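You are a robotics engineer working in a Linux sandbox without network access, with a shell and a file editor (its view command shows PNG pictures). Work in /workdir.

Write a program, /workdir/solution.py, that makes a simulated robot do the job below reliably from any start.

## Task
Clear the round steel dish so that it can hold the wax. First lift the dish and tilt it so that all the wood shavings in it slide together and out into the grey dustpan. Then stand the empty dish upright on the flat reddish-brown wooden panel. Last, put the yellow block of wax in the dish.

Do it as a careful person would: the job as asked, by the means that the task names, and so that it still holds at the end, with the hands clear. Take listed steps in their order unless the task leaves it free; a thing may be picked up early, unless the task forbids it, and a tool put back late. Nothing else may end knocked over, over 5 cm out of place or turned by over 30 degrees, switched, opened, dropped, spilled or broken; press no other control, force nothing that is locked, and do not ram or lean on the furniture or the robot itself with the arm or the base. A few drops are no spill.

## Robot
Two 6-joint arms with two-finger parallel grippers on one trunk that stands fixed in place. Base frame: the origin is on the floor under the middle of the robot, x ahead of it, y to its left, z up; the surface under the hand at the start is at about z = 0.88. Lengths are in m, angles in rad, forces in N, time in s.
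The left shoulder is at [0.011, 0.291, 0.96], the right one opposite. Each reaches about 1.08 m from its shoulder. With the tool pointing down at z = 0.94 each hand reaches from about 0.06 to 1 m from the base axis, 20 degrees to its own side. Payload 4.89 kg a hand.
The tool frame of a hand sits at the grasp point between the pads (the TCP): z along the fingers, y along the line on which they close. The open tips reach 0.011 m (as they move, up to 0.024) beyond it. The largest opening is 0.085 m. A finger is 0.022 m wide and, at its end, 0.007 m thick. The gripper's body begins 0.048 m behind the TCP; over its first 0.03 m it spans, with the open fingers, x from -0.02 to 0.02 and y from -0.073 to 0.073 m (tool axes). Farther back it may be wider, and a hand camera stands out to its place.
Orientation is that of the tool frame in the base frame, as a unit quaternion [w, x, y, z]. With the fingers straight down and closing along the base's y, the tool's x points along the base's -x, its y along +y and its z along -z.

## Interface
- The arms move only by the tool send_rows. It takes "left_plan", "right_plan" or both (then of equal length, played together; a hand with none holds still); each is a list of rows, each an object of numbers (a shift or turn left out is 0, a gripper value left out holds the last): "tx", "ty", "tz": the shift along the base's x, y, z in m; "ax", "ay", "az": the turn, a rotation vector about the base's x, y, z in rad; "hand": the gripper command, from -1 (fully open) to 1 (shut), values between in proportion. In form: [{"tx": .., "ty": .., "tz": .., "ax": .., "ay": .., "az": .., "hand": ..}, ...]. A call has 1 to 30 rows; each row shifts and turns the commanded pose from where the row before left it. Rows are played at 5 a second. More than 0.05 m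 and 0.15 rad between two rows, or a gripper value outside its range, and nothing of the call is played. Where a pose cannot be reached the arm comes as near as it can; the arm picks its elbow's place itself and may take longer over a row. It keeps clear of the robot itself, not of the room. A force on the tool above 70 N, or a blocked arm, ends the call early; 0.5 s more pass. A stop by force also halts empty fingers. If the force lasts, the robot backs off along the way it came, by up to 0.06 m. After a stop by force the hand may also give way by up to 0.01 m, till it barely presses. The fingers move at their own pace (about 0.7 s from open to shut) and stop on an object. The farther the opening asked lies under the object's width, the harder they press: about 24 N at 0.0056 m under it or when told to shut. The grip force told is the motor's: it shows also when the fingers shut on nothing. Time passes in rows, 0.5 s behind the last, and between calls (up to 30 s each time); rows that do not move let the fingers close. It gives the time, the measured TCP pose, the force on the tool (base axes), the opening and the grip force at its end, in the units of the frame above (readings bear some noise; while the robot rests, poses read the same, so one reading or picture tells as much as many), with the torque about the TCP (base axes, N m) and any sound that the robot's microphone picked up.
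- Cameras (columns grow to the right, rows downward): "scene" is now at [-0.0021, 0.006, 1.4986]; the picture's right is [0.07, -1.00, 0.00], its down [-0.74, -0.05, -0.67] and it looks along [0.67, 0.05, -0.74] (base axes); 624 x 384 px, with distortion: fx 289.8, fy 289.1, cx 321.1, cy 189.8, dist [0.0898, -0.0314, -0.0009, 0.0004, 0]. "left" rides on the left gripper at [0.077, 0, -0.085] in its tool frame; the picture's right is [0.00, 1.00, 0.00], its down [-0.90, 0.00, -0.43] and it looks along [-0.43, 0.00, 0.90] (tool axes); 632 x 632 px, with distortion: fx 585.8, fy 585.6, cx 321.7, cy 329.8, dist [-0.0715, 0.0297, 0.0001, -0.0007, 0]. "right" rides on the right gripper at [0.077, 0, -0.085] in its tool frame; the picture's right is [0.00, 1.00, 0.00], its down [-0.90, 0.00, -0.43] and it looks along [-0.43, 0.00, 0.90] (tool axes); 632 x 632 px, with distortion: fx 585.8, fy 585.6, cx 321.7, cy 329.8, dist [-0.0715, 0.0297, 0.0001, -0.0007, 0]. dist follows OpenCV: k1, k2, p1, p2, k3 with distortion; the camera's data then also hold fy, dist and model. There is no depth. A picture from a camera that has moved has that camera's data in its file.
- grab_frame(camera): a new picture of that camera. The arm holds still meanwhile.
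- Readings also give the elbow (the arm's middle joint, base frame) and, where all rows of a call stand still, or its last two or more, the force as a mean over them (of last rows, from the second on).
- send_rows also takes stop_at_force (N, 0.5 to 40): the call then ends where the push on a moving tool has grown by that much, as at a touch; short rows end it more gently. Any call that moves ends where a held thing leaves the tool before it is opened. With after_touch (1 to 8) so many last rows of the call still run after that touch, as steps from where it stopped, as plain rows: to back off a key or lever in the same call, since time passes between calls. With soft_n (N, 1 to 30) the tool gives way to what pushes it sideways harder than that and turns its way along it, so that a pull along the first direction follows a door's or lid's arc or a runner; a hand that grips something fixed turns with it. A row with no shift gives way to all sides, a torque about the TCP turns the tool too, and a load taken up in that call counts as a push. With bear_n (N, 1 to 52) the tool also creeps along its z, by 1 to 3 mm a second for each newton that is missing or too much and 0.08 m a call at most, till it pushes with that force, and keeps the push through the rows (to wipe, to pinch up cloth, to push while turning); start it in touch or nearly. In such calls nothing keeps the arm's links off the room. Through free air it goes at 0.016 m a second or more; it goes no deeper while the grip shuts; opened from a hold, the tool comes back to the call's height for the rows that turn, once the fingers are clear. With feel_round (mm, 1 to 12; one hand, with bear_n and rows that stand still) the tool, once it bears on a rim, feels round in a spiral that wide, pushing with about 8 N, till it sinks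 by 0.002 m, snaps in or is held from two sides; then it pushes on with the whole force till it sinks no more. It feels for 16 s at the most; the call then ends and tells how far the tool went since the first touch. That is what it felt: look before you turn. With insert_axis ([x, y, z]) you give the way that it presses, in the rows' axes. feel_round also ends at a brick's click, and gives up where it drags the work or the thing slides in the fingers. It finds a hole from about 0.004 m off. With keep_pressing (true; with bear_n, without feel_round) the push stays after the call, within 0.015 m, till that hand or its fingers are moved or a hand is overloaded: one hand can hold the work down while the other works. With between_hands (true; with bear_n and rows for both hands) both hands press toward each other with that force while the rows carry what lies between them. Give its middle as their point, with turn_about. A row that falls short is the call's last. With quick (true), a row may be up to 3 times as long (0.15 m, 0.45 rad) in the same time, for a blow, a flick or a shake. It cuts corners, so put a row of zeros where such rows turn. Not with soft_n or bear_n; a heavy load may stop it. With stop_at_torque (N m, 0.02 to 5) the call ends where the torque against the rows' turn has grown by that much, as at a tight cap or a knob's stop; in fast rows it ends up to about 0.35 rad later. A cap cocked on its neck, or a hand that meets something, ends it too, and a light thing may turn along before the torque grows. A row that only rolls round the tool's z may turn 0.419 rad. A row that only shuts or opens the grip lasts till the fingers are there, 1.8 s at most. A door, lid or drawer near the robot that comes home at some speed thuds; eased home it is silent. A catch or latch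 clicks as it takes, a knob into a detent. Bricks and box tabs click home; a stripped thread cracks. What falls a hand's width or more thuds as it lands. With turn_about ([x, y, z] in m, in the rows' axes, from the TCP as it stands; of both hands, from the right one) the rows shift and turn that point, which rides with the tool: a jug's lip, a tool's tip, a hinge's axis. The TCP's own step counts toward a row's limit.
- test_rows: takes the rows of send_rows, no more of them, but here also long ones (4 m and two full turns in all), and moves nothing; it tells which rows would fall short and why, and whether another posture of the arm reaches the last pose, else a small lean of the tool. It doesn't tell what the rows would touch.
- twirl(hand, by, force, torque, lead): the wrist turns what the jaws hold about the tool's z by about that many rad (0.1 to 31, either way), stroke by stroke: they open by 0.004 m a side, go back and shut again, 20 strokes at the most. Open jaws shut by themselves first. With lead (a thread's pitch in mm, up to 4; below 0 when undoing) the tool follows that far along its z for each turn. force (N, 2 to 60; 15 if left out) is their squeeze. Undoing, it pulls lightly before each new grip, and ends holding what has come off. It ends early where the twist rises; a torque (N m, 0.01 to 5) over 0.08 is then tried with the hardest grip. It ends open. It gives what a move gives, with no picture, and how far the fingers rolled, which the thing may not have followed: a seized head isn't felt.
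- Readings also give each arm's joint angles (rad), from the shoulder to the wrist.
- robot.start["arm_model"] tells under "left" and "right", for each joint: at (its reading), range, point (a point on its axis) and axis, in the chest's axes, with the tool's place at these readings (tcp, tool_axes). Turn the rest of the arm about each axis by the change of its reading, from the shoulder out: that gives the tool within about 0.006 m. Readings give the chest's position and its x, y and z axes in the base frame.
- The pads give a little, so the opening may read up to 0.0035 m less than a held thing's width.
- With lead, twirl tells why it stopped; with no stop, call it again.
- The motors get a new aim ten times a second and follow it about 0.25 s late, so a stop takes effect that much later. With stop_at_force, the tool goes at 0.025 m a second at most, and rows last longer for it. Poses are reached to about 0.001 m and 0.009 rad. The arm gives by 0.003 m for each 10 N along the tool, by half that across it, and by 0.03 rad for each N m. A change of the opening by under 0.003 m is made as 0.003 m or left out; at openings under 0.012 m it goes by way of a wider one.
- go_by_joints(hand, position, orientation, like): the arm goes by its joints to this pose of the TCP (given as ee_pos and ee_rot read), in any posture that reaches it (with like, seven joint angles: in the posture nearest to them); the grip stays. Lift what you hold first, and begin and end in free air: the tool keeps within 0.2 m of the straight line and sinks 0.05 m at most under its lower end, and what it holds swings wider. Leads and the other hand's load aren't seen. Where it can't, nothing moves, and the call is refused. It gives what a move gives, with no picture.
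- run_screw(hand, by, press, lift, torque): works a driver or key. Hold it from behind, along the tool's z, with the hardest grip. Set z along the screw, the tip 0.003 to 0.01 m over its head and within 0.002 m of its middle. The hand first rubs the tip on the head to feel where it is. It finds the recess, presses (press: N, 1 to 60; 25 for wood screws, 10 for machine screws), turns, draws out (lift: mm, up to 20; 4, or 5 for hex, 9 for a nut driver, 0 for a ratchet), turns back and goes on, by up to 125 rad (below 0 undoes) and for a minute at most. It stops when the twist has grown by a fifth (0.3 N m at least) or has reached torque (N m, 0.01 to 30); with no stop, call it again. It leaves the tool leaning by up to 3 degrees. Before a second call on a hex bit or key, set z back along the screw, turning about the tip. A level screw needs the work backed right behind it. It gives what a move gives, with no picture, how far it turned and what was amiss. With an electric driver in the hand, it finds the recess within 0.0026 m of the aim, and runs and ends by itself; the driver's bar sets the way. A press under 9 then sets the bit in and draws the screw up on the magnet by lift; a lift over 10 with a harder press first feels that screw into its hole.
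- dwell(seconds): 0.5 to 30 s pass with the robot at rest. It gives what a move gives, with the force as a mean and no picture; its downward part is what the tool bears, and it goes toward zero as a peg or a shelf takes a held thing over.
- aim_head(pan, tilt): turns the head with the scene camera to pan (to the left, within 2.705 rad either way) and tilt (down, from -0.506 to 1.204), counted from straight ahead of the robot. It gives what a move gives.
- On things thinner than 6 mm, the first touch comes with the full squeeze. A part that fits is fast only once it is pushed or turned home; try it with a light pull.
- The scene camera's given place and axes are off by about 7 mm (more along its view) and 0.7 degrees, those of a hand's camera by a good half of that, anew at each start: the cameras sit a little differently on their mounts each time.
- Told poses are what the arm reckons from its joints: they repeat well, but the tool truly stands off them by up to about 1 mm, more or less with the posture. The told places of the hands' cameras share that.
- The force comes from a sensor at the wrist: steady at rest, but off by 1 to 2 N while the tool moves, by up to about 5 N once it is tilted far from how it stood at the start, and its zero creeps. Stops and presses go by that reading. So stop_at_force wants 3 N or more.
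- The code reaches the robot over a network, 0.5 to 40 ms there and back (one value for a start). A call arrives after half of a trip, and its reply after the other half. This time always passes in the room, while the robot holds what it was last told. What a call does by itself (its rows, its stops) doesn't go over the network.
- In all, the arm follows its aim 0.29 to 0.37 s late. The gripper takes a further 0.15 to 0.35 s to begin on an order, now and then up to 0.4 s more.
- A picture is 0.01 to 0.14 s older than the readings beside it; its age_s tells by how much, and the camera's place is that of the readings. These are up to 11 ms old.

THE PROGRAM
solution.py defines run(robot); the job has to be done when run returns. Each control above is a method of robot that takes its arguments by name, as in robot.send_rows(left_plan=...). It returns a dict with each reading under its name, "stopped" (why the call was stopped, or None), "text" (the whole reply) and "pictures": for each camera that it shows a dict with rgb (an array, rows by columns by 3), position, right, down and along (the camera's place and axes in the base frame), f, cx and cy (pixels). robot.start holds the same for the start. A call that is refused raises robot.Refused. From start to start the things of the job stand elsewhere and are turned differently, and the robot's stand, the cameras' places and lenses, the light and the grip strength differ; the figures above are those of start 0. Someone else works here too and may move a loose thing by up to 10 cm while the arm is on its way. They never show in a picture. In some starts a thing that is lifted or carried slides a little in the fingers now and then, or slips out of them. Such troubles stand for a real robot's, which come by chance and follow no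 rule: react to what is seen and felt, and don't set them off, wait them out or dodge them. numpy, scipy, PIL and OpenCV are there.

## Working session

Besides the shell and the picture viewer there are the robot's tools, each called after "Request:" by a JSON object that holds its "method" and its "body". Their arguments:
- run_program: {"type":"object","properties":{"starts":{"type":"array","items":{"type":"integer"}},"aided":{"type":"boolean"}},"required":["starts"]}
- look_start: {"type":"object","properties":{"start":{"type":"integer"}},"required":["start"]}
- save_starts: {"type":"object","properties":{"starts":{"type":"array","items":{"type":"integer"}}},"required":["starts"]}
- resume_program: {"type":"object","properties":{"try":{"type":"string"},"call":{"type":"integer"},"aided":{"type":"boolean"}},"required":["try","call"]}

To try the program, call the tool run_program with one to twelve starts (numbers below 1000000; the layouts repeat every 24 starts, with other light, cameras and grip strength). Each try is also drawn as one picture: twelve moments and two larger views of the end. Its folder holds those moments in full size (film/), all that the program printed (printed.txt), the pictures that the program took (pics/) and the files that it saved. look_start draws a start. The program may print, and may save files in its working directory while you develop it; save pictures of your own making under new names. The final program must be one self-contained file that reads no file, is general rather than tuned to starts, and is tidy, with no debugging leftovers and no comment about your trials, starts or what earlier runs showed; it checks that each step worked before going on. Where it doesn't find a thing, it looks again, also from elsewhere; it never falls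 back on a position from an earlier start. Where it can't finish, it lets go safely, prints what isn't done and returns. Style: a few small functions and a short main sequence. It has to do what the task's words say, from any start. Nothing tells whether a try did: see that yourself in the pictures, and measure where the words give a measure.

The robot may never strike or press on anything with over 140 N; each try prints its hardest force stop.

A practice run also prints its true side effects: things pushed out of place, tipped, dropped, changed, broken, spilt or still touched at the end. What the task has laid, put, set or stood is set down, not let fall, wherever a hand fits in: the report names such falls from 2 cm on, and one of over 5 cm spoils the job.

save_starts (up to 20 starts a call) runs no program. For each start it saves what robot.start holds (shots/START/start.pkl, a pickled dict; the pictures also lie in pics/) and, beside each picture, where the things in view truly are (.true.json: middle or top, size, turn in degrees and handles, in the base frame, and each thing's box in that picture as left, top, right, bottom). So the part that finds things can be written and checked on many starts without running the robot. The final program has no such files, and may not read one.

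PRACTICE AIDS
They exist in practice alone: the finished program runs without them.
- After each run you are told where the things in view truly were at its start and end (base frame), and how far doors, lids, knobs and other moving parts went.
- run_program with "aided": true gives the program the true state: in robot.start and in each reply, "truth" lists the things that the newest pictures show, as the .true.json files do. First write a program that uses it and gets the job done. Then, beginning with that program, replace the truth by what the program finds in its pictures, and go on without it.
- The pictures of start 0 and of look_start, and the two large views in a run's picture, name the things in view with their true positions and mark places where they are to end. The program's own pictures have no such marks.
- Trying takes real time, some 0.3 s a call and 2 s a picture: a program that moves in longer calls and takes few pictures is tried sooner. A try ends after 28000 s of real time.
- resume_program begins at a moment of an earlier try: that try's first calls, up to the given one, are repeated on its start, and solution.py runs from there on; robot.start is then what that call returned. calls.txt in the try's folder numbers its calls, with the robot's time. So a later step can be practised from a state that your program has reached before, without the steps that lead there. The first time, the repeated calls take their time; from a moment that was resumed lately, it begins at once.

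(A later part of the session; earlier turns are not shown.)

Request:
{"method": "run_program", "body": {"starts": [25,26,27,28,29,30,31,32,33,34,35,42], "aided": true}}

```text
start 25: the program ran to its end; ended at 201 s after 109 calls; force stops 0; side effects: none; picture: runs/008_start25/film.png
truly, at the start (base frame, m): steel oil dish middle [0.788, -0.25, 0.9], turned -55.0 degrees; dustpan middle [0.461, -0.204, 0.912], turned -88.0 degrees; wood shaving middle [0.792, -0.267, 0.896], turned -54.0 degrees; wood shaving middle [0.777, -0.241, 0.893], turned -53.0 degrees; wood shaving middle [0.81, -0.235, 0.895], turned -55.0 degrees; cherry panel middle [0.867, 0.108, 0.889], turned 130.0 degrees; beeswax block middle [0.683, 0.042, 0.891], turned 70.0 degrees; sanding block middle [0.51, 0.11, 0.895], turned -100.0 degrees
truly, at the end (base frame, m): steel oil dish middle [0.871, 0.11, 0.918], turned 28.0 degrees; dustpan middle [0.461, -0.204, 0.912], turned -88.0 degrees; wood shaving middle [0.504, -0.232, 0.892], turned 6.0 degrees; wood shaving middle [0.473, -0.226, 0.89], turned -99.0 degrees; wood shaving middle [0.489, -0.252, 0.893], turned 17.0 degrees; cherry panel middle [0.867, 0.108, 0.889], turned 130.0 degrees; beeswax block middle [0.686, 0.04, 0.891], turned 65.0 degrees
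put_wax: the wax is not where it should be
put_wax: the wax is not where it should be
put_wax: the wax is not where it should be
put_wax: the wax slipped out of the fingers
put_wax: the wax is not where it should be
put_wax: the wax is not where it should be
Not done: the wax is not in the dish.

start 26: the program ran to its end; ended at 212 s after 116 calls; force stops 0; side effects: none; picture: runs/008_start26/film.png
truly, at the start (base frame, m): steel oil dish middle [0.894, -0.164, 0.9], turned -129.0 degrees; dustpan middle [0.596, -0.109, 0.912], turned -7.0 degrees; wood shaving middle [0.879, -0.172, 0.896], turned -129.0 degrees; wood shaving middle [0.9, -0.151, 0.893], turned -127.0 degrees; wood shaving middle [0.915, -0.181, 0.895], turned -129.0 degrees; cherry panel middle [0.885, 0.044, 0.889], turned -9.0 degrees; beeswax block middle [0.835, 0.278, 0.891], turned 20.0 degrees; sanding block middle [0.56, 0.11, 0.895], turned -100.0 degrees; diamond sharpening stone middle [0.55, 0.4, 0.893], turned -179.0 degrees; leather strop middle [0.679, 0.356, 0.888], turned 179.0 degrees; short pine board middle [0.373, 0.42, 0.89], turned 180.0 degrees
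truly, at the end (base frame, m): steel oil dish middle [0.903, -0.163, 0.9], turned -116.0 degrees; dustpan middle [0.596, -0.109, 0.912], turned -7.0 degrees; wood shaving middle [0.91, -0.15, 0.893], turned -114.0 degrees; wood shaving middle [0.927, -0.175, 0.895], turned -115.0 degrees; cherry panel middle [0.885, 0.044, 0.889], turned -9.0 degrees; beeswax block middle [0.835, 0.278, 0.891], turned 20.0 degrees
clear_dish: the dustpan is out of sight
clear_dish: the dustpan is out of sight
clear_dish: the dustpan is out of sight
clear_dish: the dustpan is out of sight
clear_dish: the dustpan is out of sight
clear_dish: the dustpan is out of sight
Not done: the dish does not stand empty on the panel, and the wax is not in it.

start 27: the program ran to its end; ended at 93 s after 47 calls; force stops 0; side effects: none; picture: runs/008_start27/film.png
truly, at the start (base frame, m): steel oil dish middle [0.892, -0.152, 0.9], turned -3.0 degrees; dustpan middle [0.431, -0.21, 0.912], turned 2.0 degrees; wood shaving middle [0.907, -0.16, 0.896], turned -3.0 degrees; wood shaving middle [0.878, -0.155, 0.893], turned -1.0 degrees; wood shaving middle [0.894, -0.126, 0.895], turned -3.0 degrees; cherry panel middle [0.882, 0.163, 0.889], turned 176.0 degrees; beeswax block middle [0.807, 0.005, 0.891], turned -5.0 degrees
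truly, at the end (base frame, m): steel oil dish middle [0.878, 0.165, 0.918], turned 57.0 degrees; dustpan middle [0.43, -0.21, 0.912], turned 2.0 degrees; wood shaving middle [0.5, -0.209, 0.894], turned -166.0 degrees; wood shaving middle [0.503, -0.159, 0.89], turned 156.0 degrees; wood shaving middle [0.459, -0.185, 0.892], turned -134.0 degrees; cherry panel middle [0.882, 0.163, 0.889], turned 176.0 degrees; beeswax block middle [0.879, 0.166, 0.916], turned 4.0 degrees
Done: the shavings are poured out, and the dish stands on the panel with the wax in it.

start 28: the program ran to its end; ended at 95 s after 47 calls; force stops 0; side effects: none; picture: runs/008_start28/film.png
truly, at the start (base frame, m): steel oil dish middle [0.836, -0.216, 0.9], turned -108.0 degrees; dustpan middle [0.383, -0.19, 0.912], turned 48.0 degrees; wood shaving middle [0.825, -0.229, 0.896], turned -107.0 degrees; wood shaving middle [0.837, -0.202, 0.893], turned -106.0 degrees; wood shaving middle [0.861, -0.225, 0.895], turned -107.0 degrees; cherry panel middle [0.862, 0.154, 0.889], turned -154.0 degrees; beeswax block middle [0.701, -0.103, 0.891], turned 81.0 degrees; sanding block middle [0.51, 0.11, 0.895], turned -100.0 degrees; diamond sharpening stone middle [0.5, 0.4, 0.893], turned -179.0 degrees; leather strop middle [0.629, 0.356, 0.888], turned 179.0 degrees; short pine board middle [0.323, 0.42, 0.89], turned 180.0 degrees
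truly, at the end (base frame, m): steel oil dish middle [0.862, 0.159, 0.918], turned -41.0 degrees; dustpan middle [0.383, -0.19, 0.912], turned 48.0 degrees; wood shaving middle [0.429, -0.185, 0.892], turned -129.0 degrees; wood shaving middle [0.402, -0.129, 0.89], turned 31.0 degrees; wood shaving middle [0.432, -0.152, 0.893], turned -135.0 degrees; cherry panel middle [0.862, 0.154, 0.889], turned -154.0 degrees; beeswax block middle [0.862, 0.158, 0.916], turned 111.0 degrees
Done: the shavings are poured out, and the dish stands on the panel with the wax in it.

start 29: the program ran to its end; ended at 127 s after 66 calls; force stops 0; side effects: none; picture: runs/008_start29/film.png
truly, at the start (base frame, m): steel oil dish middle [0.838, 0.053, 0.9], turned -172.0 degrees; dustpan middle [0.411, -0.121, 0.912], turned 90.0 degrees; wood shaving middle [0.821, 0.057, 0.896], turned -172.0 degrees; wood shaving middle [0.851, 0.058, 0.893], turned -170.0 degrees; wood shaving middle [0.841, 0.026, 0.895], turned -172.0 degrees; cherry panel middle [0.811, 0.267, 0.889], turned -158.0 degrees; beeswax block middle [0.697, -0.014, 0.891], turned -115.0 degrees; sanding block middle [0.51, 0.16, 0.895], turned -100.0 degrees
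truly, at the end (base frame, m): steel oil dish middle [0.809, 0.266, 0.918], turned -142.0 degrees; dustpan middle [0.411, -0.121, 0.912], turned 90.0 degrees; wood shaving middle [0.405, -0.065, 0.894], turned 1.0 degrees; wood shaving middle [0.384, -0.105, 0.894], turned -94.0 degrees; wood shaving middle [0.431, -0.091, 0.892], turned -133.0 degrees; cherry panel middle [0.811, 0.267, 0.889], turned -158.0 degrees; beeswax block middle [0.809, 0.267, 0.916], turned -93.0 degrees
clear_dish: the dustpan is out of sight
Done: the shavings are poured out, and the dish stands on the panel with the wax in it.

start 30: the program ran to its end; ended at 152 s after 86 calls; force stops 0; side effects: none; picture: runs/008_start30/film.png
truly, at the start (base frame, m): steel oil dish middle [0.491, 0.234, 0.9], turned -125.0 degrees; dustpan middle [0.713, 0.28, 0.912], turned -93.0 degrees; wood shaving middle [0.477, 0.225, 0.896], turned -125.0 degrees; wood shaving middle [0.496, 0.247, 0.893], turned -123.0 degrees; wood shaving middle [0.513, 0.218, 0.895], turned -125.0 degrees; cherry panel middle [0.271, -0.233, 0.889], turned -95.0 degrees; beeswax block middle [0.35, 0.083, 0.891], turned 52.0 degrees
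truly, at the end (base frame, m): steel oil dish middle [0.272, -0.23, 0.918], turned 131.0 degrees; dustpan middle [0.713, 0.28, 0.912], turned -93.0 degrees; wood shaving middle [0.756, 0.306, 0.892], turned -93.0 degrees; wood shaving middle [0.722, 0.303, 0.89], turned 178.0 degrees; wood shaving middle [0.735, 0.231, 0.893], turned 162.0 degrees; cherry panel middle [0.271, -0.233, 0.889], turned -95.0 degrees; beeswax block middle [0.272, -0.23, 0.916], turned 14.0 degrees
clear_dish: the dustpan is out of sight
clear_dish: the dish slipped out of the fingers
put_wax: the wax is not where it should be
Done: the shavings are poured out, and the dish stands on the panel with the wax in it.

start 31: the program ran to its end; ended at 90 s after 48 calls; force stops 0; side effects: none; picture: runs/008_start31/film.png
truly, at the start (base frame, m): steel oil dish middle [0.858, -0.282, 0.9], turned 12.0 degrees; dustpan middle [0.479, -0.197, 0.912], turned -85.0 degrees; wood shaving middle [0.875, -0.285, 0.896], turned 12.0 degrees; wood shaving middle [0.845, -0.289, 0.893], turned 14.0 degrees; wood shaving middle [0.853, -0.256, 0.895], turned 12.0 degrees; cherry panel middle [0.85, 0.06, 0.889], turned -78.0 degrees; beeswax block middle [0.669, 0.099, 0.891], turned -135.0 degrees; sanding block middle [0.51, 0.11, 0.895], turned -100.0 degrees
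truly, at the end (base frame, m): steel oil dish middle [0.847, 0.058, 0.918], turned 133.0 degrees; dustpan middle [0.479, -0.197, 0.912], turned -85.0 degrees; wood shaving middle [0.474, -0.215, 0.894], turned 18.0 degrees; wood shaving middle [0.478, -0.263, 0.894], turned -79.0 degrees; wood shaving middle [0.506, -0.252, 0.893], turned 77.0 degrees; cherry panel middle [0.85, 0.06, 0.889], turned -78.0 degrees; beeswax block middle [0.847, 0.058, 0.916], turned -163.0 degrees
Done: the shavings are poured out, and the dish stands on the panel with the wax in it.

start 32: the program ran to its end; ended at 130 s after 69 calls; force stops 0; side effects: none; picture: runs/008_start32/film.png
truly, at the start (base frame, m): steel oil dish middle [0.866, -0.338, 0.9], turned 22.0 degrees; dustpan middle [0.389, -0.264, 0.912], turned 44.0 degrees; wood shaving middle [0.883, -0.338, 0.896], turned 22.0 degrees; wood shaving middle [0.855, -0.347, 0.893], turned 24.0 degrees; wood shaving middle [0.856, -0.313, 0.895], turned 22.0 degrees; cherry panel middle [0.831, 0.284, 0.889], turned -131.0 degrees; beeswax block middle [0.64, 0.098, 0.891], turned 107.0 degrees; sanding block middle [0.51, 0.06, 0.895], turned -100.0 degrees
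truly, at the end (base frame, m): steel oil dish middle [0.35, -0.204, 0.904], turned 75.0 degrees; dustpan middle [0.384, -0.262, 0.912], turned 44.0 degrees; wood shaving middle [0.467, -0.26, 0.894], turned 164.0 degrees; wood shaving middle [0.468, -0.229, 0.894], turned -121.0 degrees; wood shaving middle [0.451, -0.205, 0.893], turned 124.0 degrees; cherry panel middle [0.831, 0.284, 0.889], turned -131.0 degrees; beeswax block middle [0.64, 0.098, 0.891], turned 107.0 degrees
clear_dish: the dish slipped out of the fingers
clear_dish: the fingers do not get round the dish
clear_dish: the fingers do not get round the dish
clear_dish: the fingers do not get round the dish
clear_dish: the fingers do not get round the dish
clear_dish: the fingers do not get round the dish
Not done: the dish does not stand empty on the panel, and the wax is not in it.

start 33: the program ran to its end; ended at 179 s after 97 calls; force stops 0; side effects: none; picture: runs/008_start33/film.png
truly, at the start (base frame, m): steel oil dish middle [0.872, -0.209, 0.9], turned 69.0 degrees; dustpan middle [0.442, -0.21, 0.912], turned 125.0 degrees; wood shaving middle [0.884, -0.196, 0.896], turned 69.0 degrees; wood shaving middle [0.87, -0.223, 0.893], turned 71.0 degrees; wood shaving middle [0.847, -0.199, 0.895], turned 69.0 degrees; cherry panel middle [0.878, 0.105, 0.889], turned -90.0 degrees; beeswax block middle [0.802, -0.064, 0.891], turned 21.0 degrees; sanding block middle [0.51, 0.11, 0.895], turned -100.0 degrees; diamond sharpening stone middle [0.5, 0.4, 0.893], turned -179.0 degrees; leather strop middle [0.629, 0.356, 0.888], turned 179.0 degrees
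truly, at the end (base frame, m): steel oil dish middle [0.877, 0.107, 0.918], turned 13.0 degrees; dustpan middle [0.442, -0.21, 0.912], turned 125.0 degrees; wood shaving middle [0.448, -0.216, 0.896], turned 169.0 degrees; wood shaving middle [0.449, -0.165, 0.89], turned -128.0 degrees; wood shaving middle [0.481, -0.172, 0.892], turned -95.0 degrees; cherry panel middle [0.878, 0.105, 0.889], turned -90.0 degrees; beeswax block middle [0.772, -0.126, 0.891], turned 12.0 degrees
put_wax: the wax is not where it should be
put_wax: the wax is not where it should be
put_wax: the wax is not where it should be
put_wax: the wax is not where it should be
put_wax: the wax is not where it should be
put_wax: the wax is not where it should be
Not done: the wax is not in the dish.

start 34: the program ran to its end; ended at 278 s after 143 calls; force stops 0; side effects: none; picture: runs/008_start34/film.png
truly, at the start (base frame, m): steel oil dish middle [0.911, -0.246, 0.9], turned 33.0 degrees; dustpan middle [0.433, -0.146, 0.912], turned 13.0 degrees; wood shaving middle [0.928, -0.243, 0.896], turned 33.0 degrees; wood shaving middle [0.902, -0.257, 0.893], turned 35.0 degrees; wood shaving middle [0.897, -0.224, 0.895], turned 33.0 degrees; cherry panel middle [0.837, 0.049, 0.889], turned -108.0 degrees; beeswax block middle [0.759, 0.323, 0.891], turned -107.0 degrees; sanding block middle [0.51, 0.16, 0.895], turned -100.0 degrees; diamond sharpening stone middle [0.5, 0.45, 0.893], turned -179.0 degrees
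truly, at the end (base frame, m): steel oil dish middle [0.916, -0.239, 0.9], turned 29.0 degrees; dustpan middle [0.433, -0.146, 0.912], turned 13.0 degrees; wood shaving middle [0.929, -0.231, 0.895], turned 32.0 degrees; wood shaving middle [0.907, -0.248, 0.893], turned 30.0 degrees; cherry panel middle [0.837, 0.049, 0.889], turned -108.0 degrees; beeswax block middle [0.759, 0.323, 0.891], turned -107.0 degrees
clear_dish: the dustpan is out of sight
clear_dish: the dustpan is out of sight
clear_dish: the dustpan is out of sight
clear_dish: the dustpan is out of sight
clear_dish: the dustpan is out of sight
clear_dish: the dustpan is out of sight
Not done: the dish does not stand empty on the panel, and the wax is not in it.

start 35: the program ran to its end; ended at 88 s after 47 calls; force stops 0; side effects: none; picture: runs/008_start35/film.png
truly, at the start (base frame, m): steel oil dish middle [0.938, -0.258, 0.9], turned 148.0 degrees; dustpan middle [0.587, -0.192, 0.912], turned -178.0 degrees; wood shaving middle [0.928, -0.244, 0.896], turned 148.0 degrees; wood shaving middle [0.951, -0.262, 0.893], turned 150.0 degrees; wood shaving middle [0.923, -0.28, 0.895], turned 148.0 degrees; cherry panel middle [0.908, 0.068, 0.889], turned -50.0 degrees; beeswax block middle [0.746, 0.063, 0.891], turned -89.0 degrees; sanding block middle [0.56, 0.11, 0.895], turned -100.0 degrees
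truly, at the end (base frame, m): steel oil dish middle [0.909, 0.071, 0.918], turned -162.0 degrees; dustpan middle [0.587, -0.192, 0.912], turned -178.0 degrees; wood shaving middle [0.597, -0.15, 0.893], turned -38.0 degrees; wood shaving middle [0.556, -0.176, 0.894], turned 153.0 degrees; wood shaving middle [0.544, -0.21, 0.894], turned -9.0 degrees; cherry panel middle [0.908, 0.068, 0.889], turned -50.0 degrees; beeswax block middle [0.908, 0.07, 0.916], turned -50.0 degrees
Done: the shavings are poured out, and the dish stands on the panel with the wax in it.

start 42: the program ran to its end; ended at 258 s after 130 calls; force stops 0; side effects: none; picture: runs/008_start42/film.png
truly, at the start (base frame, m): steel oil dish middle [0.81, -0.253, 0.9], turned 59.0 degrees; dustpan middle [0.55, -0.245, 0.912], turned -66.0 degrees; wood shaving middle [0.824, -0.243, 0.896], turned 59.0 degrees; wood shaving middle [0.806, -0.266, 0.893], turned 61.0 degrees; wood shaving middle [0.787, -0.239, 0.895], turned 59.0 degrees; cherry panel middle [0.931, 0.219, 0.889], turned 171.0 degrees; beeswax block middle [0.782, -0.075, 0.891], turned 140.0 degrees; sanding block middle [0.56, 0.06, 0.895], turned -100.0 degrees; short pine board middle [0.373, 0.37, 0.89], turned 180.0 degrees
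truly, at the end (base frame, m): steel oil dish middle [0.822, -0.242, 0.9], turned 79.0 degrees; dustpan middle [0.55, -0.245, 0.912], turned -66.0 degrees; wood shaving middle [0.84, -0.232, 0.895], turned 62.0 degrees; wood shaving middle [0.842, -0.256, 0.894], turned 59.0 degrees; wood shaving middle [0.822, -0.219, 0.895], turned 65.0 degrees; cherry panel middle [0.931, 0.219, 0.889], turned 171.0 degrees; beeswax block middle [0.782, -0.075, 0.891], turned 140.0 degrees
clear_dish: the left hand fell short
clear_dish: the left hand fell short
clear_dish: the left hand fell short
clear_dish: the left hand fell short
clear_dish: the left hand fell short
clear_dish: the left hand fell short
Not done: the dish does not stand empty on the panel, and the wax is not in it.
```

```bash
cd /workdir; ls; cat mk.sh; cat p1_base.py; cat p2_see.py
```

```text
body.py
dev.py
dv.py
f1.py
f2.py
f3.py
f4.py
f5.py
final.py
kin.py
lib0.py
m0.png
m1.png
m2.png
m3.png
mk.sh
mont.py
motion.py
old_p1.py
old_p2.py
p1_base.py
p2_see.py
p3_move.py
p4_job.py
pics
plan_test.py
runs
shots
show.py
solution.py
start0
summ.py
t1.py
t2.py
t3.py
t4.py
t5.py
t6.py
t7.py
v.png
cat p1_base.py p2_see.py p3_move.py p4_job.py > final.py
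if [ "$1" = dev ]; then cat final.py dev.py > solution.py; else cp final.py solution.py; fi
python -c "import solution" && rm -f log.txt && wc -l final.py
"""Pour the shavings into the dustpan, stand the dish on the panel, put the wax in the dish."""
from collections import namedtuple
from contextlib import suppress

import cv2
import numpy as np
from scipy.spatial.transform import Rotation

BENCH = 0.88
PANEL = (0.15, 0.22, 0.018)
WAX = (0.06, 0.032, 0.022)
RIM_RADIUS, RIM_HEIGHT, WALL_SLOPE, DISH_FLOOR = 0.0485, 0.040, 0.28, 0.007
LIFT = 0.085                   # carried things pass over all that lies on the bench
HOVER = 0.12                   # from this far back the hand's camera overlooks a grip
FINGERTIP = 0.023              # reach of nearly shut fingers beyond the TCP
TRIES = 6
SIDES = {"right": 1, "left": -1}
YAWS = np.radians(np.arange(-180, 180, 5))


class Failed(Exception):
    """A step did not work."""


def require(condition, problem):
    if not condition:
        raise Failed(problem)


# ---------------------------------------------------------------- geometry

def pose(place=(0, 0, 0), turn=(0, 0, 0)):
    matrix = np.eye(4)
    matrix[:3, :3] = Rotation.from_rotvec(turn).as_matrix()
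    matrix[:3, 3] = place
    return matrix


def spins(yaws):
    return np.array([pose(turn=[0, 0, yaw]) for yaw in yaws])


def raised(tool, height):
    return pose([0, 0, height]) @ tool


def backed(tool, distance):
    return tool @ pose([0, 0, -distance])


def carried(frame, points):
    return np.asarray(points) @ frame[:3, :3].T + frame[:3, 3]


def gap(start, end):
    """Shift and rotation vector from one pose to another."""
    return end[:3, 3] - start[:3, 3], Rotation.from_matrix(end[:3, :3] @ start[:3, :3].T).as_rotvec()


def apart(one, other):
    return np.linalg.norm(one[:2, 3] - other[:2, 3])


def box(length, width, height, x=0.0, z=0.0):
    return np.array([[x + i * length / 2, j * width / 2, z + k * height]
                     for i in (-1, 1) for j in (-1, 1) for k in (0, 1)])


DOWN = pose(turn=[0, np.pi, 0])


def posture(side, tools):
    """Elbow-up posture of an arm for tool poses; the left arm mirrors the right one."""
    mirror, shoulder = np.array([1, SIDES[side], 1]), np.array([0.06, -0.42, 0.96])
    x, z = tools[..., :3, 0] * mirror, tools[..., :3, 2] * mirror
    centre = tools[..., :3, 3] * mirror - 0.242 * z - shoulder
    offset = np.arcsin(np.minimum(0.134 / np.hypot(centre[..., 0], centre[..., 1]), 1))
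    pan = np.arctan2(centre[..., 1], centre[..., 0]) - offset
    ahead = np.stack([np.cos(pan), np.sin(pan), 0 * pan], -1)
    across = np.cross([0, 0, 1], ahead)
    link = np.cross(z, across)
    bend = np.linalg.norm(link, axis=-1)
    link = link / bend[..., None]
    wrist = centre - 0.1 * link
    out, up = (wrist * ahead).sum(-1), wrist[..., 2]
    roll = np.arctan2((x * np.cross(link, z)).sum(-1), -(x * link).sum(-1))
    joints = [(point + shoulder) * mirror for point in (0.138 * across, wrist - 0.127 * across, wrist, centre)]
    return dict(pan=pan, stretch=np.hypot(out, up), out=out, up=up, bend=bend, roll=roll, joints=joints)


def margin(side, tools):
    """Room left to the arm's reach, the bench, the wrist's singularity and its stop; below 0 is none."""
    arm = posture(side, np.asarray(tools))
    return np.min([0.810 - arm["stretch"], 0.5 * (arm["out"] - 0.12), arm["up"] - 0.08, 0.15 * (arm["pan"] + 0.3),
                   0.15 * (arm["bend"] - 0.4), 0.1 * (2.85 - abs(arm["roll"]))], axis=0)


# ---------------------------------------------------------------- seeing

TRAY = np.vstack([box(0.216, 0.243, 0.003, x=0.028), box(0.055, 0.243, 0.055, x=-0.053)])
HANDLE = box(0.125, 0.024, 0.015, x=-0.143, z=0.045)
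LIP = box(0.044, 0.243, 0.003, x=0.114)
RIM = np.array([[RIM_RADIUS * np.cos(yaw), RIM_RADIUS * np.sin(yaw), RIM_HEIGHT] for yaw in YAWS])

# height of the top view, turns that look different, width of the border that has to differ,
# the score that nothing else reaches, and the convex parts that show in each cue
Model = namedtuple("Model", "height turns border sure cues")
MODELS = {
    "dustpan": Model(0.01, 2 * np.pi, 0.02, 0.48, {"grey": [TRAY, HANDLE], "dark": [LIP]}),
    "panel": Model(PANEL[2], np.pi, 0.015, 0.5, {"red": [box(*PANEL)]}),
    "dish": Model(RIM_HEIGHT, 0.0, 0.008, 0.6, {"edge": [RIM]}),
    "wax": Model(0.015, np.pi, 0.008, 0.5, {"yellow": [box(*WAX)]}),
}


def ramp(values, low, high):
    return np.clip((values - low) / (high - low), 0, 1)


def grid(middle, half, cell):
    """Points of a level square, with rows along x and columns along y, and how far each is from the middle."""
    x, y = np.mgrid[-round(half / cell):round(half / cell) + 1, -round(half / cell):round(half / cell) + 1] * cell
    return middle + np.dstack([x, y, 0 * x]), np.hypot(x, y)


def slopes(image):
    return [cv2.Sobel(image, -1, *axis) / 8 for axis in ((0, 1), (1, 0))]


class View:
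    """A picture, read as colours at points in space; balls (x, y, z, radius) hide what is behind them."""

    def __init__(self, picture, balls=(), wood=0.0, shift=0.0):
        self.picture, self.balls, self.wood = picture, np.asarray(balls), wood
        self.eye = np.asarray(picture["position"]) + shift
        red, green, blue = np.moveaxis(np.log(cv2.GaussianBlur(np.float32(picture["rgb"]), (0, 0), 0.8) + 4), -1, 0)
        self.colours = np.dstack([red - green, green - blue, green])

    def colours_at(self, points):
        """Redness, yellowness and brightness against the bench's wood, and which of the points are in sight."""
        camera, rays = self.picture, points - self.eye
        depth = np.maximum(rays @ camera["along"], 1e-3)
        x, y = rays @ camera["right"] / depth, rays @ camera["down"] / depth
        k1, k2, p1, p2, k3 = camera["dist"]
        r2 = x * x + y * y
        scale = 1 + k1 * r2 + k2 * r2 ** 2 + k3 * r2 ** 3
        u = camera["f"] * (x * scale + 2 * p1 * x * y + p2 * (r2 + 2 * x * x)) + camera["cx"]
        v = camera["fy"] * (y * scale + p1 * (r2 + 2 * y * y) + 2 * p2 * x * y) + camera["cy"]
        rows, columns = self.colours.shape[:2]
        seen = (r2 < 2) & (u > 1) & (u < columns - 2) & (v > 1) & (v < rows - 2)
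        rays = np.float32(rays / np.linalg.norm(rays, axis=-1, keepdims=True))
        for ball in self.balls:
            centre = ball[:3] - self.eye
            if centre @ centre > ball[3] ** 2:
                seen &= rays @ np.float32(centre) < np.sqrt(centre @ centre - ball[3] ** 2)
        colours = cv2.remap(self.colours, np.float32(u), np.float32(v), cv2.INTER_LINEAR,
                            borderMode=cv2.BORDER_REPLICATE)
        return np.float32(colours - self.wood), seen

    def to_plane(self, points, z):
        """Where the rays through points meet a level plane."""
        return self.eye[:2] + (points[..., :2] - self.eye[:2]) * (self.eye[2] - z) / (self.eye[2] - points[..., 2:])

    def wood_colour(self):
        colours, seen = self.colours_at(grid([0.6, 0, BENCH], 0.35, 0.005)[0])
        warmth = colours[..., 0] + colours[..., 1]
        return np.median(colours[seen & (warmth > np.percentile(warmth[seen], 80) - 0.2)], axis=0)


def cue_maps(cue, colours, seen, sharpness):
    """Evidence for a cue as channels between -1 and 1; 0 where nothing is seen."""
    red, yellow, bright = np.moveaxis(colours, -1, 0)
    if cue == "edge":
        x, y = slopes(colours * np.float32([3, 3, 1]))
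        xx, yy, xy = (x * x).sum(-1), (y * y).sum(-1), (x * y).sum(-1)
        maps = np.dstack([xx - yy, 2 * xy]) / (xx + yy + (0.04 * sharpness) ** 2)[..., None]
    else:
        maps = 2 * {"grey": ramp(-red - 0.4 * yellow, 0.1, 0.22),
                    "dark": ramp(-bright, 0.1, 0.5) * ramp(-red - 0.4 * yellow, 0.1, 0.22),
                    "red": ramp(red, 0.04, 0.1) * ramp(-yellow, -0.3, -0.2),
                    "yellow": ramp(yellow, 0.14, 0.3) * ramp(bright, -0.6, -0.3)}[cue][..., None] - 1
    return np.float32(maps * seen[..., None])


def template(cue, outlines, border):
    """What a cue's maps show of convex outlines (in cells, round the middle); a perfect match gives 1."""
    half = int(np.abs(np.vstack(outlines)).max() + border) + 2
    fine = np.zeros((8 * half + 4,) * 2, np.uint8)
    for outline in outlines:
        cv2.fillConvexPoly(fine, cv2.convexHull(np.int32(np.round((outline[:, ::-1] + half) * 4 + 1.5))), 1)
    inside = cv2.resize(np.float32(fine), None, fx=0.25, fy=0.25, interpolation=cv2.INTER_AREA)
    if cue == "edge":
        x, y = slopes(inside)
        return np.dstack([x * x - y * y, 2 * x * y]) / (x * x + y * y).sum()
    around = cv2.dilate(inside, cv2.getStructuringElement(cv2.MORPH_ELLIPSE, (2 * round(border) + 1,) * 2)) - inside
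    return (inside / inside.sum() - around / around.sum())[..., None] / 2


def match(model, view, guess, reach, cell, changes):
    """Score and frame of the best fit within reach of a guessed frame, changed by one of the given poses."""
    size = max(np.linalg.norm(part[:, :2], axis=1).max() for parts in model.cues.values() for part in parts)
    middle = carried(guess, [0, 0, model.height])
    points, away = grid(middle, reach + size + 0.03, cell)
    colours, seen = view.colours_at(points)
    scores = np.zeros((len(changes), *seen.shape), np.float32)
    for cue, parts in model.cues.items():
        maps = cue_maps(cue, colours, seen, min(1, cell * view.picture["f"] / np.linalg.norm(view.eye - middle)))
        for score, frame in zip(scores, guess @ changes):
            outlines = [(view.to_plane(carried(frame, part), middle[2]) - middle[:2]) / cell for part in parts]
            weights = template(cue, outlines, model.border / cell) / len(model.cues)
            for channel in range(maps.shape[2]):
                score += cv2.filter2D(maps[..., channel], -1, weights[..., channel], borderType=cv2.BORDER_CONSTANT)
    best = np.unravel_index(np.argmax(np.where(away <= reach, scores - 0.03 * away, -1)), scores.shape)
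    return scores[best], pose(points[best[1:]] - middle) @ guess @ changes[best[0]]


def refine(name, view, guess):
    model = MODELS[name]
    turns = np.radians(np.arange(-8, 9, 2)) if model.turns else [0.0]
    return match(model, view, guess, 2 * model.border, model.border / 8, spins(turns))


def locate(name, view, guess, reach):
    """Score and frame of a thing close to a guess or, if that fits clearly better, anywhere within reach."""
    model = MODELS[name]
    turns = np.arange(-model.turns / 2, model.turns / 2 + 1e-6, np.radians(10))
    rough = match(model, view, guess, reach, min(model.border / 2, reach / 60), spins(turns))[1]
    near, far = refine(name, view, guess), refine(name, view, rough)
    return far if far[0] > near[0] + 0.06 else near


def fit_rim(view, dish):
    """Score and frame of a dish that may lie tilted or on top of something."""
    for step in (1, 0.5, 0.25):
        changes = [pose([0, 0, RIM_HEIGHT + 0.01 * up], [0.2 * x, 0.2 * y, 0]) @ pose([0, 0, -RIM_HEIGHT])
                   for x, y, up in step * np.mgrid[-2:3, -2:3, -2:3].reshape(3, -1).T + [0, 0, 2 * (step == 1)]]
        score, dish = match(MODELS["dish"], view, dish, 0.04 * step, 0.004 * step, np.array(changes))
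    return score, dish


def litter(view, dish):
    """Share of the dish's floor in sight that shows sharp edges: shavings have them, bare steel has none."""
    points, away = grid(carried(dish, [0, 0, DISH_FLOOR]), 0.03, 0.0005)
    colours, seen = view.colours_at(points)
    mouth = carried(dish, [0, 0, RIM_HEIGHT])
    seen &= (away < 0.026) & (np.linalg.norm(view.to_plane(points, mouth[2]) - mouth[:2], axis=-1) < 0.042)
    edges = np.hypot(*slopes(cv2.GaussianBlur(colours[..., 2], (0, 0), 1))) > 0.025
    return (edges & seen).sum() / max(seen.sum(), 1)


def camera_shift(view, tool, width):
    """How far a hand's camera sits from its told place, in tool axes, by the dark outline of the open fingertips."""
    marks = np.array([[x, 0, 0.011, 0, -1, 0] for x in np.linspace(-0.005, 0.006, 6)]      # point, way out
                     + [[-0.011, 0, z, 0, -1, 0] for z in np.linspace(-0.008, 0.004, 6)]
                     + [[0.0097, y, 0.0097, 1, 0, 0] for y in (0.001, 0.002, 0.004, 0.006)]) + [0, width / 2, 0, 0, 0, 0]
    points, ways = np.hsplit(np.vstack([marks, marks * [1, -1, 1, 1, -1, 1]]), 2)
    shift = np.zeros(3)
    for step in (0.001, 0.0003):
        shifts = shift + step * np.mgrid[-12:13, -12:13, -12:13].reshape(3, -1).T
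        outside, inside = [view.colours_at(carried(tool, points + out * ways - shifts[:, None]))[0][..., 2]
                           for out in (step, -step)]
        shift = shifts[np.argmax(np.tanh((outside - inside) / 0.3).sum(axis=1))]
    return shift


def arm_balls(side, tool, elbow, width):
    """Balls (x, y, z, radius) that cover an arm and its fingers."""
    shoulder, forearm_end, wrist, centre = posture(side, tool)["joints"]
    upper_end = elbow + wrist - forearm_end
    links = [(shoulder, upper_end, 0.09), (upper_end, elbow, 0.09), (elbow, forearm_end, 0.065),
             (forearm_end, wrist, 0.065), (wrist, centre, 0.065),
             (*carried(tool, [[0, 0, -0.27], [0, 0, -0.1]]), 0.05),
             (*carried(tool, [[0.05, 0, -0.1], [0.077, 0, -0.09]]), 0.03)]
    for sign in (-1, 1):
        tip, root, knuckle = carried(tool, [[0, sign * (width / 2 + out), z]
                                            for out, z in ((0.006, 0.016), (0.007, -0.012), (0.03, -0.05))])
        links += [(tip, root, 0.013), (root, knuckle, 0.016)]
    return [[*point, radius] for start, end, radius in links
            for point in np.linspace(start, end, int(1.5 * np.linalg.norm(end - start) / radius) + 2)]
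```

```bash
cd /workdir; cat p3_move.py; cat p4_job.py
```

```text
# ---------------------------------------------------------------- grips and paths

def pinch(lean, flip):
    """Tool pose on the dish's wall, in a frame of the dish whose x is the way it pours."""
    wall = pose([0.001 - RIM_RADIUS, 0, RIM_HEIGHT], [0, -WALL_SLOPE, 0]) @ pose([0, 0, -0.01])
    tool = wall @ pose(turn=[0, 0, flip * np.pi / 2]) @ pose(turn=[0, lean, 0]) @ backed(DOWN, FINGERTIP - 0.01)
    return pose(turn=[0, 0, -np.arctan2(tool[1, 2], tool[0, 2])]) @ tool


def clasp(lean):
    """Tool pose across the wax's width, with the fingertips just clear of the ground."""
    return pose([0, 0, 0.004 + 0.011 * abs(np.sin(lean))], [0, lean, 0]) @ backed(DOWN, FINGERTIP)


# tool poses in the thing's frame, opening to go round it, least and most width when held, and balls that cover it
Grasp = namedtuple("Grasp", "grips opening widths balls")
GRASPS = {
    "dish": Grasp([pinch(lean, flip) for lean in (0, 0.25, 0.45, 0.6) for flip in (1, -1)],
                  0.02, (0.001, 0.009), [[0, 0, 0.025, 0.055]]),
    "wax": Grasp([clasp(lean) for lean in (0, -0.2, 0.2, -0.4, 0.4, -0.55, 0.55)],
                 0.052, (0.015, 0.038), [[x, 0, 0.01, 0.024] for x in (-0.018, 0, 0.018)]),
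}
# turns and shifts about each thing that serve as well
LEEWAY = {"dish": spins(YAWS), "wax": spins([0, np.pi]),
          "panel": np.vstack([pose([0, y, 0]) @ spins(YAWS) for y in (0, -0.04, 0.04)]),
          "dustpan": np.vstack([pose([0, y, 0]) @ spins(YAWS) for y in (0, -0.03, 0.03)])}
HAND = np.array([[0, 0, -0.27, 0.05], [0, 0.04, -0.06, 0.022], [0, -0.04, -0.06, 0.022], [0.077, 0, -0.085, 0.025]])


def tipped(grip, tilt):
    """Tool pose that tips the dish over its lip, low over the dustpan but with the hand above its walls."""
    lip = np.interp(tilt, [0.4, 1.2], [LIFT + RIM_HEIGHT, 0.032])
    tool = pose([-0.02, 0, lip], [0, tilt, 0]) @ pose([-RIM_RADIUS, 0, -RIM_HEIGHT]) @ grip
    return raised(tool, max(0, 0.072 - min(carried(tool, HAND[:, :3])[:, 2] - HAND[:, 3])))


def path_at(target, grip):
    """Tool poses, about the target's place, that pour a held thing into it or set it down there."""
    if target == "dustpan":
        return [tipped(grip, tilt) for tilt in np.linspace(0, 2.05, 15)]
    down = raised(grip, {"panel": PANEL[2], "dish": DISH_FLOOR}[target])
    return [raised(down, LIFT - 0.01), down, backed(down, HOVER)]


def home(side):
    return pose([0.3, -0.286 * SIDES[side], 1.44]) @ DOWN


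def best_turn(side, start, name, frame, path):
    """The arm's room along a path about a thing, and the frame in which the path has room and little wrist roll."""
    changes = LEEWAY[name]
    tools = frame @ changes[:, None] @ np.array(path)
    room = margin(side, tools).min(axis=1)
    cost = 0.001 * abs(posture(side, tools[:, 0])["roll"] - posture(side, start)["roll"]) + 0.2 * abs(changes[:, 1, 3])
    if name == "dustpan":
        cost += 0.005 * changes[:, 0, 0]      # rather pour toward its back than toward its lip
    best = np.argmax(np.minimum(room, 0.015) + 0.02 * room - cost)
    return room[best] - 0.2 * abs(changes[best, 1, 3]), frame @ changes[best]


def choose_grip(name, places, targets):
    """The hand, grip and turned frame that reach a thing and its targets with the tool as upright as may be."""
    options = []
    for side in SIDES:
        for grip in GRASPS[name].grips:
            path = [backed(grip, HOVER), grip, raised(grip, LIFT)]
            room, frame = best_turn(side, home(side), name, places[name], path)
            for target in targets:
                room = min(room, best_turn(side, home(side), target, places[target], path_at(target, grip))[0])
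            options.append((min(room, 0.012) + 0.01 * room - 0.015 * np.arccos(-grip[2, 2]), side, grip, frame))
    return max(options, key=lambda option: option[0])[1:]


def route(side, start, end, step):
    """Poses straight from start to end that keep a load level and turn the way round that the wrist allows."""
    *_, z, w = Rotation.from_rotvec(gap(start, end)[1]).as_quat()
    short, routes = 2 * np.arctan(z / w), []
    for yaw in (short, short - np.copysign(2 * np.pi, short)):
        shift, swing = end[:3, 3] - start[:3, 3], gap(pose(turn=[0, 0, yaw]) @ start, end)[1]
        count = int(max(np.linalg.norm(shift) / step, (abs(yaw) + np.linalg.norm(swing)) / 0.12)) + 1
        routes.append([pose(start[:3, 3] + part * shift, part * swing) @ pose(turn=[0, 0, part * yaw])
                       @ pose(-start[:3, 3]) @ start for part in np.arange(1, count + 1) / count])
    return min(routes, key=lambda poses: (abs(posture(side, np.array(poses))["roll"]).max() > 3.0, len(poses)))


# ---------------------------------------------------------------- moving

Load = namedtuple("Load", "name grip origin")


class Hand:
    """One arm with its gripper and what that holds."""

    def __init__(self, robot, side):
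        self.robot, self.side, self.load = robot, side, None
        self.read(robot.start)
        self.camera_shift = camera_shift(View(robot.start["pictures"][side]), self.pose, self.width)

    def read(self, reply):
        w, x, y, z = reply[f"{self.side}_ee_rot"]
        self.pose = pose(reply[f"{self.side}_ee_pos"], Rotation.from_quat([x, y, z, w]).as_rotvec())
        self.width, self.elbow = reply[f"{self.side}_width"], np.array(reply[f"{self.side}_elbow"])

    def balls(self, sought):
        balls = arm_balls(self.side, self.pose, self.elbow, self.width)
        if self.load and self.load.name != sought:
            frame = self.pose @ np.linalg.inv(self.load.grip)
            balls += [[*carried(frame, ball[:3]), ball[3]] for ball in GRASPS[self.load.name].balls]
        return balls

    def send(self, rows, **options):
        """Play rows, and tell why they were stopped if they were."""
        for first in range(0, len(rows), 30):
            reply = self.robot.send_rows(**{f"{self.side}_plan": rows[first:first + 30]}, **options)
            self.read(reply)
            if self.load and self.width < GRASPS[self.load.name].widths[0]:
                name, self.load = self.load.name, None
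                raise Failed(f"the {name} slipped out of the fingers")
            if reply["stopped"]:
                return reply["stopped"]
        return None

    def open_to(self, width):
        self.send([{"hand": float(np.clip(1 - 2 * width / 0.085, -1, 1))}])

    def follow(self, targets, step=0.04, swing=0.125, **options):
        rows = []
        for start, end in zip([self.pose, *targets], targets):
            shift, turn = gap(start, end)
            count = int(max(np.linalg.norm(shift) / step, np.linalg.norm(turn) / swing)) + 1
            rows += [dict(zip(("tx", "ty", "tz", "ax", "ay", "az"), (np.r_[shift, turn] / count).tolist()))] * count
        return self.send(rows, **options)

    def move(self, targets, **pace):
        stopped = self.follow(targets, **pace)
        require(not stopped, f"the {self.side} hand was stopped: {stopped}")
        shift, turn = np.linalg.norm(gap(self.pose, targets[-1]), axis=1)
        require(shift < 0.008 and turn < 0.06, f"the {self.side} hand fell short")

    def travel(self, target):
        self.move(route(self.side, self.pose, target, 0.03 if self.load else 0.039))

    def set_down(self, target):
        """Lower the load until it touches, let go of it and draw back."""
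        self.move([raised(target, 0.025)], step=0.015)
        touched = self.follow([raised(target, -0.01)], step=0.002, stop_at_force=3)
        require(touched, f"nothing bears the {self.load.name}")
        self.let_go()

    def let_go(self):
        self.load = None
        self.open_to(self.width + 0.013)
        self.follow([backed(self.pose, 0.03), backed(self.pose, HOVER)], step=0.02)

    def park(self):
        """Put a load back where it came from and go out of the way, high beside the head."""
        if self.load:
            with suppress(Failed):
                self.follow([raised(self.pose, 0.02)])
                self.travel(raised(self.load.origin, LIFT))
                self.set_down(self.load.origin)
        if self.load:
            with suppress(Failed):
                self.follow([raised(self.pose, BENCH - self.pose[2, 3])], step=0.004, stop_at_force=4)
        if self.load or self.pose[2, 3] < BENCH + 0.09:
            self.let_go()
        if np.linalg.norm(gap(self.pose, home(self.side))[0]) > 0.01:
            self.follow(route(self.side, self.pose, home(self.side), 0.039))


# ---------------------------------------------------------------- the job

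class Workshop:
    """The robot at the bench, and where it last saw each thing."""

    def __init__(self, robot):
        self.robot, self.places, self.emptied = robot, {}, False
        self.hands = {side: Hand(robot, side) for side in SIDES}
        self.wood = {camera: View(picture, self.balls()).wood_colour()
                     for camera, picture in robot.start["pictures"].items()}

    def balls(self, sought=None):
        return [ball for hand in self.hands.values() for ball in hand.balls(sought)]

    def park(self):
        for hand in self.hands.values():
            hand.park()

    def view(self, camera, sought=None):
        picture, hand = self.robot.grab_frame(camera=camera)["pictures"][camera], self.hands.get(camera)
        return View(picture, self.balls(sought), self.wood[camera], hand.pose[:3, :3] @ hand.camera_shift if hand else 0)

    def lookouts(self):
        """Views of the bench from the head, from the parked hands and from the turned head."""
        for camera in ("scene", *SIDES):
            yield self.view(camera)
        for pan in (-0.5, 0.5, 0.0):
            self.robot.aim_head(pan=pan, tilt=0.8)
            yield self.view("scene")

    def on_panel(self, frame, inset=0.0):
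        x, y, _ = carried(np.linalg.inv(self.places["panel"]), frame[:3, 3])
        return abs(x) < PANEL[0] / 2 - inset and abs(y) < PANEL[1] / 2 - inset

    def search(self, *names):
        """Find things anywhere on the bench or on the panel."""
        missing = list(names)
        for view in self.lookouts():
            for name in list(missing):
                score, frame = locate(name, view, pose([0.62, 0, BENCH]), 0.65)
                if name in GRASPS and "panel" not in missing and self.on_panel(frame):
                    score, frame = locate(name, view, raised(frame, PANEL[2]), 0.12)
                if score > MODELS[name].sure:
                    self.places[name] = frame
                    missing.remove(name)
            if not missing:
                return
        raise Failed(f"the {missing[0]} is nowhere to be seen")

    def confirm(self, name, view, tolerance):
        """Make sure from a hand's view that a thing is about where it was thought to be."""
        score, frame = locate(name, view, self.places[name], 0.12)
        require(score > 0.3 and apart(frame, self.places[name]) < tolerance, f"the {name} is not where it should be")
        self.places[name] = frame

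    def pick(self, name, *targets):
        """Take hold of a thing in a way that reaches the targets too, and lift it."""
        side, grip, self.places[name] = choose_grip(name, self.places, targets)
        hand, grasp = self.hands[side], GRASPS[name]
        hand.open_to(grasp.opening)
        for distance, tolerance in ((HOVER, 0.06), (0.035, 0.008)):
            hand.travel(backed(self.places[name] @ grip, distance))
            self.confirm(name, self.view(side), tolerance)
        tool = self.places[name] @ grip
        hand.follow([tool], step=0.005, stop_at_force=5)
        require(np.linalg.norm(gap(hand.pose, tool)[0]) < 0.005, f"the fingers do not get round the {name}")
        hand.open_to(0)
        require(grasp.widths[0] < hand.width < grasp.widths[1], f"the fingers missed the {name}")
        if name == "wax":
            self.confirm(name, self.view(side), 0.012)
        hand.load = Load(name, grip, hand.pose)
        hand.move([raised(hand.pose, LIFT)], step=0.012)
        return hand

    def carry(self, hand, target):
        """Bring the load over a target, following it if it has moved; gives the tool's path there."""
        path = path_at(target, hand.load.grip)
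        for _ in range(TRIES):
            before = self.places[target]
            aim = best_turn(hand.side, hand.pose, target, before, path)[1]
            hand.travel(aim @ path[0])
            for camera, least in (("scene", MODELS[target].sure), (hand.side, 0.12)):
                score, frame = locate(target, self.view(camera), self.places[target], 0.12)
                if score > least:
                    self.places[target] = frame
            require(score > least, f"the {target} is out of sight")
            if apart(frame, before) < 0.025:
                return list(pose(frame[:3, 3] - before[:3, 3]) @ aim @ path)
        raise Failed(f"the {target} does not stay put")

    def pour(self, hand):
        """Tip the held dish over the dustpan and right it again, until it looks empty."""
        for _ in range(3):
            path = self.carry(hand, "dustpan")
            hand.move(path, swing=0.05)
            hand.send([{}] * 4)
            hand.move([raised(tool, 0.015) for tool in path[:0:-1]] + path[:1])
            view = self.view(hand.side, "dish")
            if litter(view, refine("dish", view, hand.pose @ np.linalg.inv(hand.load.grip))[1]) < 0.04:
                self.emptied = True
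                return


def clear_dish(shop):
    targets = ["panel"] if shop.emptied else ["dustpan", "panel"]
    shop.search(*targets, "dish")
    hand = shop.pick("dish", *targets)
    if not shop.emptied:
        shop.pour(hand)
    hand.set_down(shop.carry(hand, "panel")[1])
    view = shop.view(hand.side)
    shop.places["dish"] = raised(shop.places["panel"], PANEL[2])
    shop.confirm("dish", view, 0.06)
    shop.places["panel"] = refine("panel", view, shop.places["panel"])[1]
    shop.emptied = litter(view, shop.places["dish"]) < 0.04
    require(shop.emptied, "shavings are left in the dish")
    require(shop.on_panel(shop.places["dish"], 0.035), "the dish is not well on the panel")


def put_wax(shop):
    shop.search("wax")
    if apart(shop.places["wax"], shop.places["dish"]) < RIM_RADIUS:
        return
    hand = shop.pick("wax", "dish")
    hand.set_down(shop.carry(hand, "dish")[1])
    view = shop.view(hand.side)
    shop.confirm("dish", view, 0.02)
    shop.places["wax"] = raised(shop.places["dish"], DISH_FLOOR)
    shop.confirm("wax", view, 0.025)


def accomplish(step, shop):
    """Try a step from parked hands until it works; tells whether it did."""
    for _ in range(TRIES):
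        try:
            step(shop)
            return True
        except (Failed, shop.robot.Refused) as problem:
            print(f"{step.__name__}: {problem}")
        finally:
            shop.park()
    return False


def run(robot):
    shop = Workshop(robot)
    shop.park()
    if not accomplish(clear_dish, shop):
        print("Not done: the dish does not stand empty on the panel, and the wax is not in it.")
    elif not accomplish(put_wax, shop):
        print("Not done: the wax is not in the dish.")
    else:
        print("Done: the shavings are poured out, and the dish stands on the panel with the wax in it.")
```

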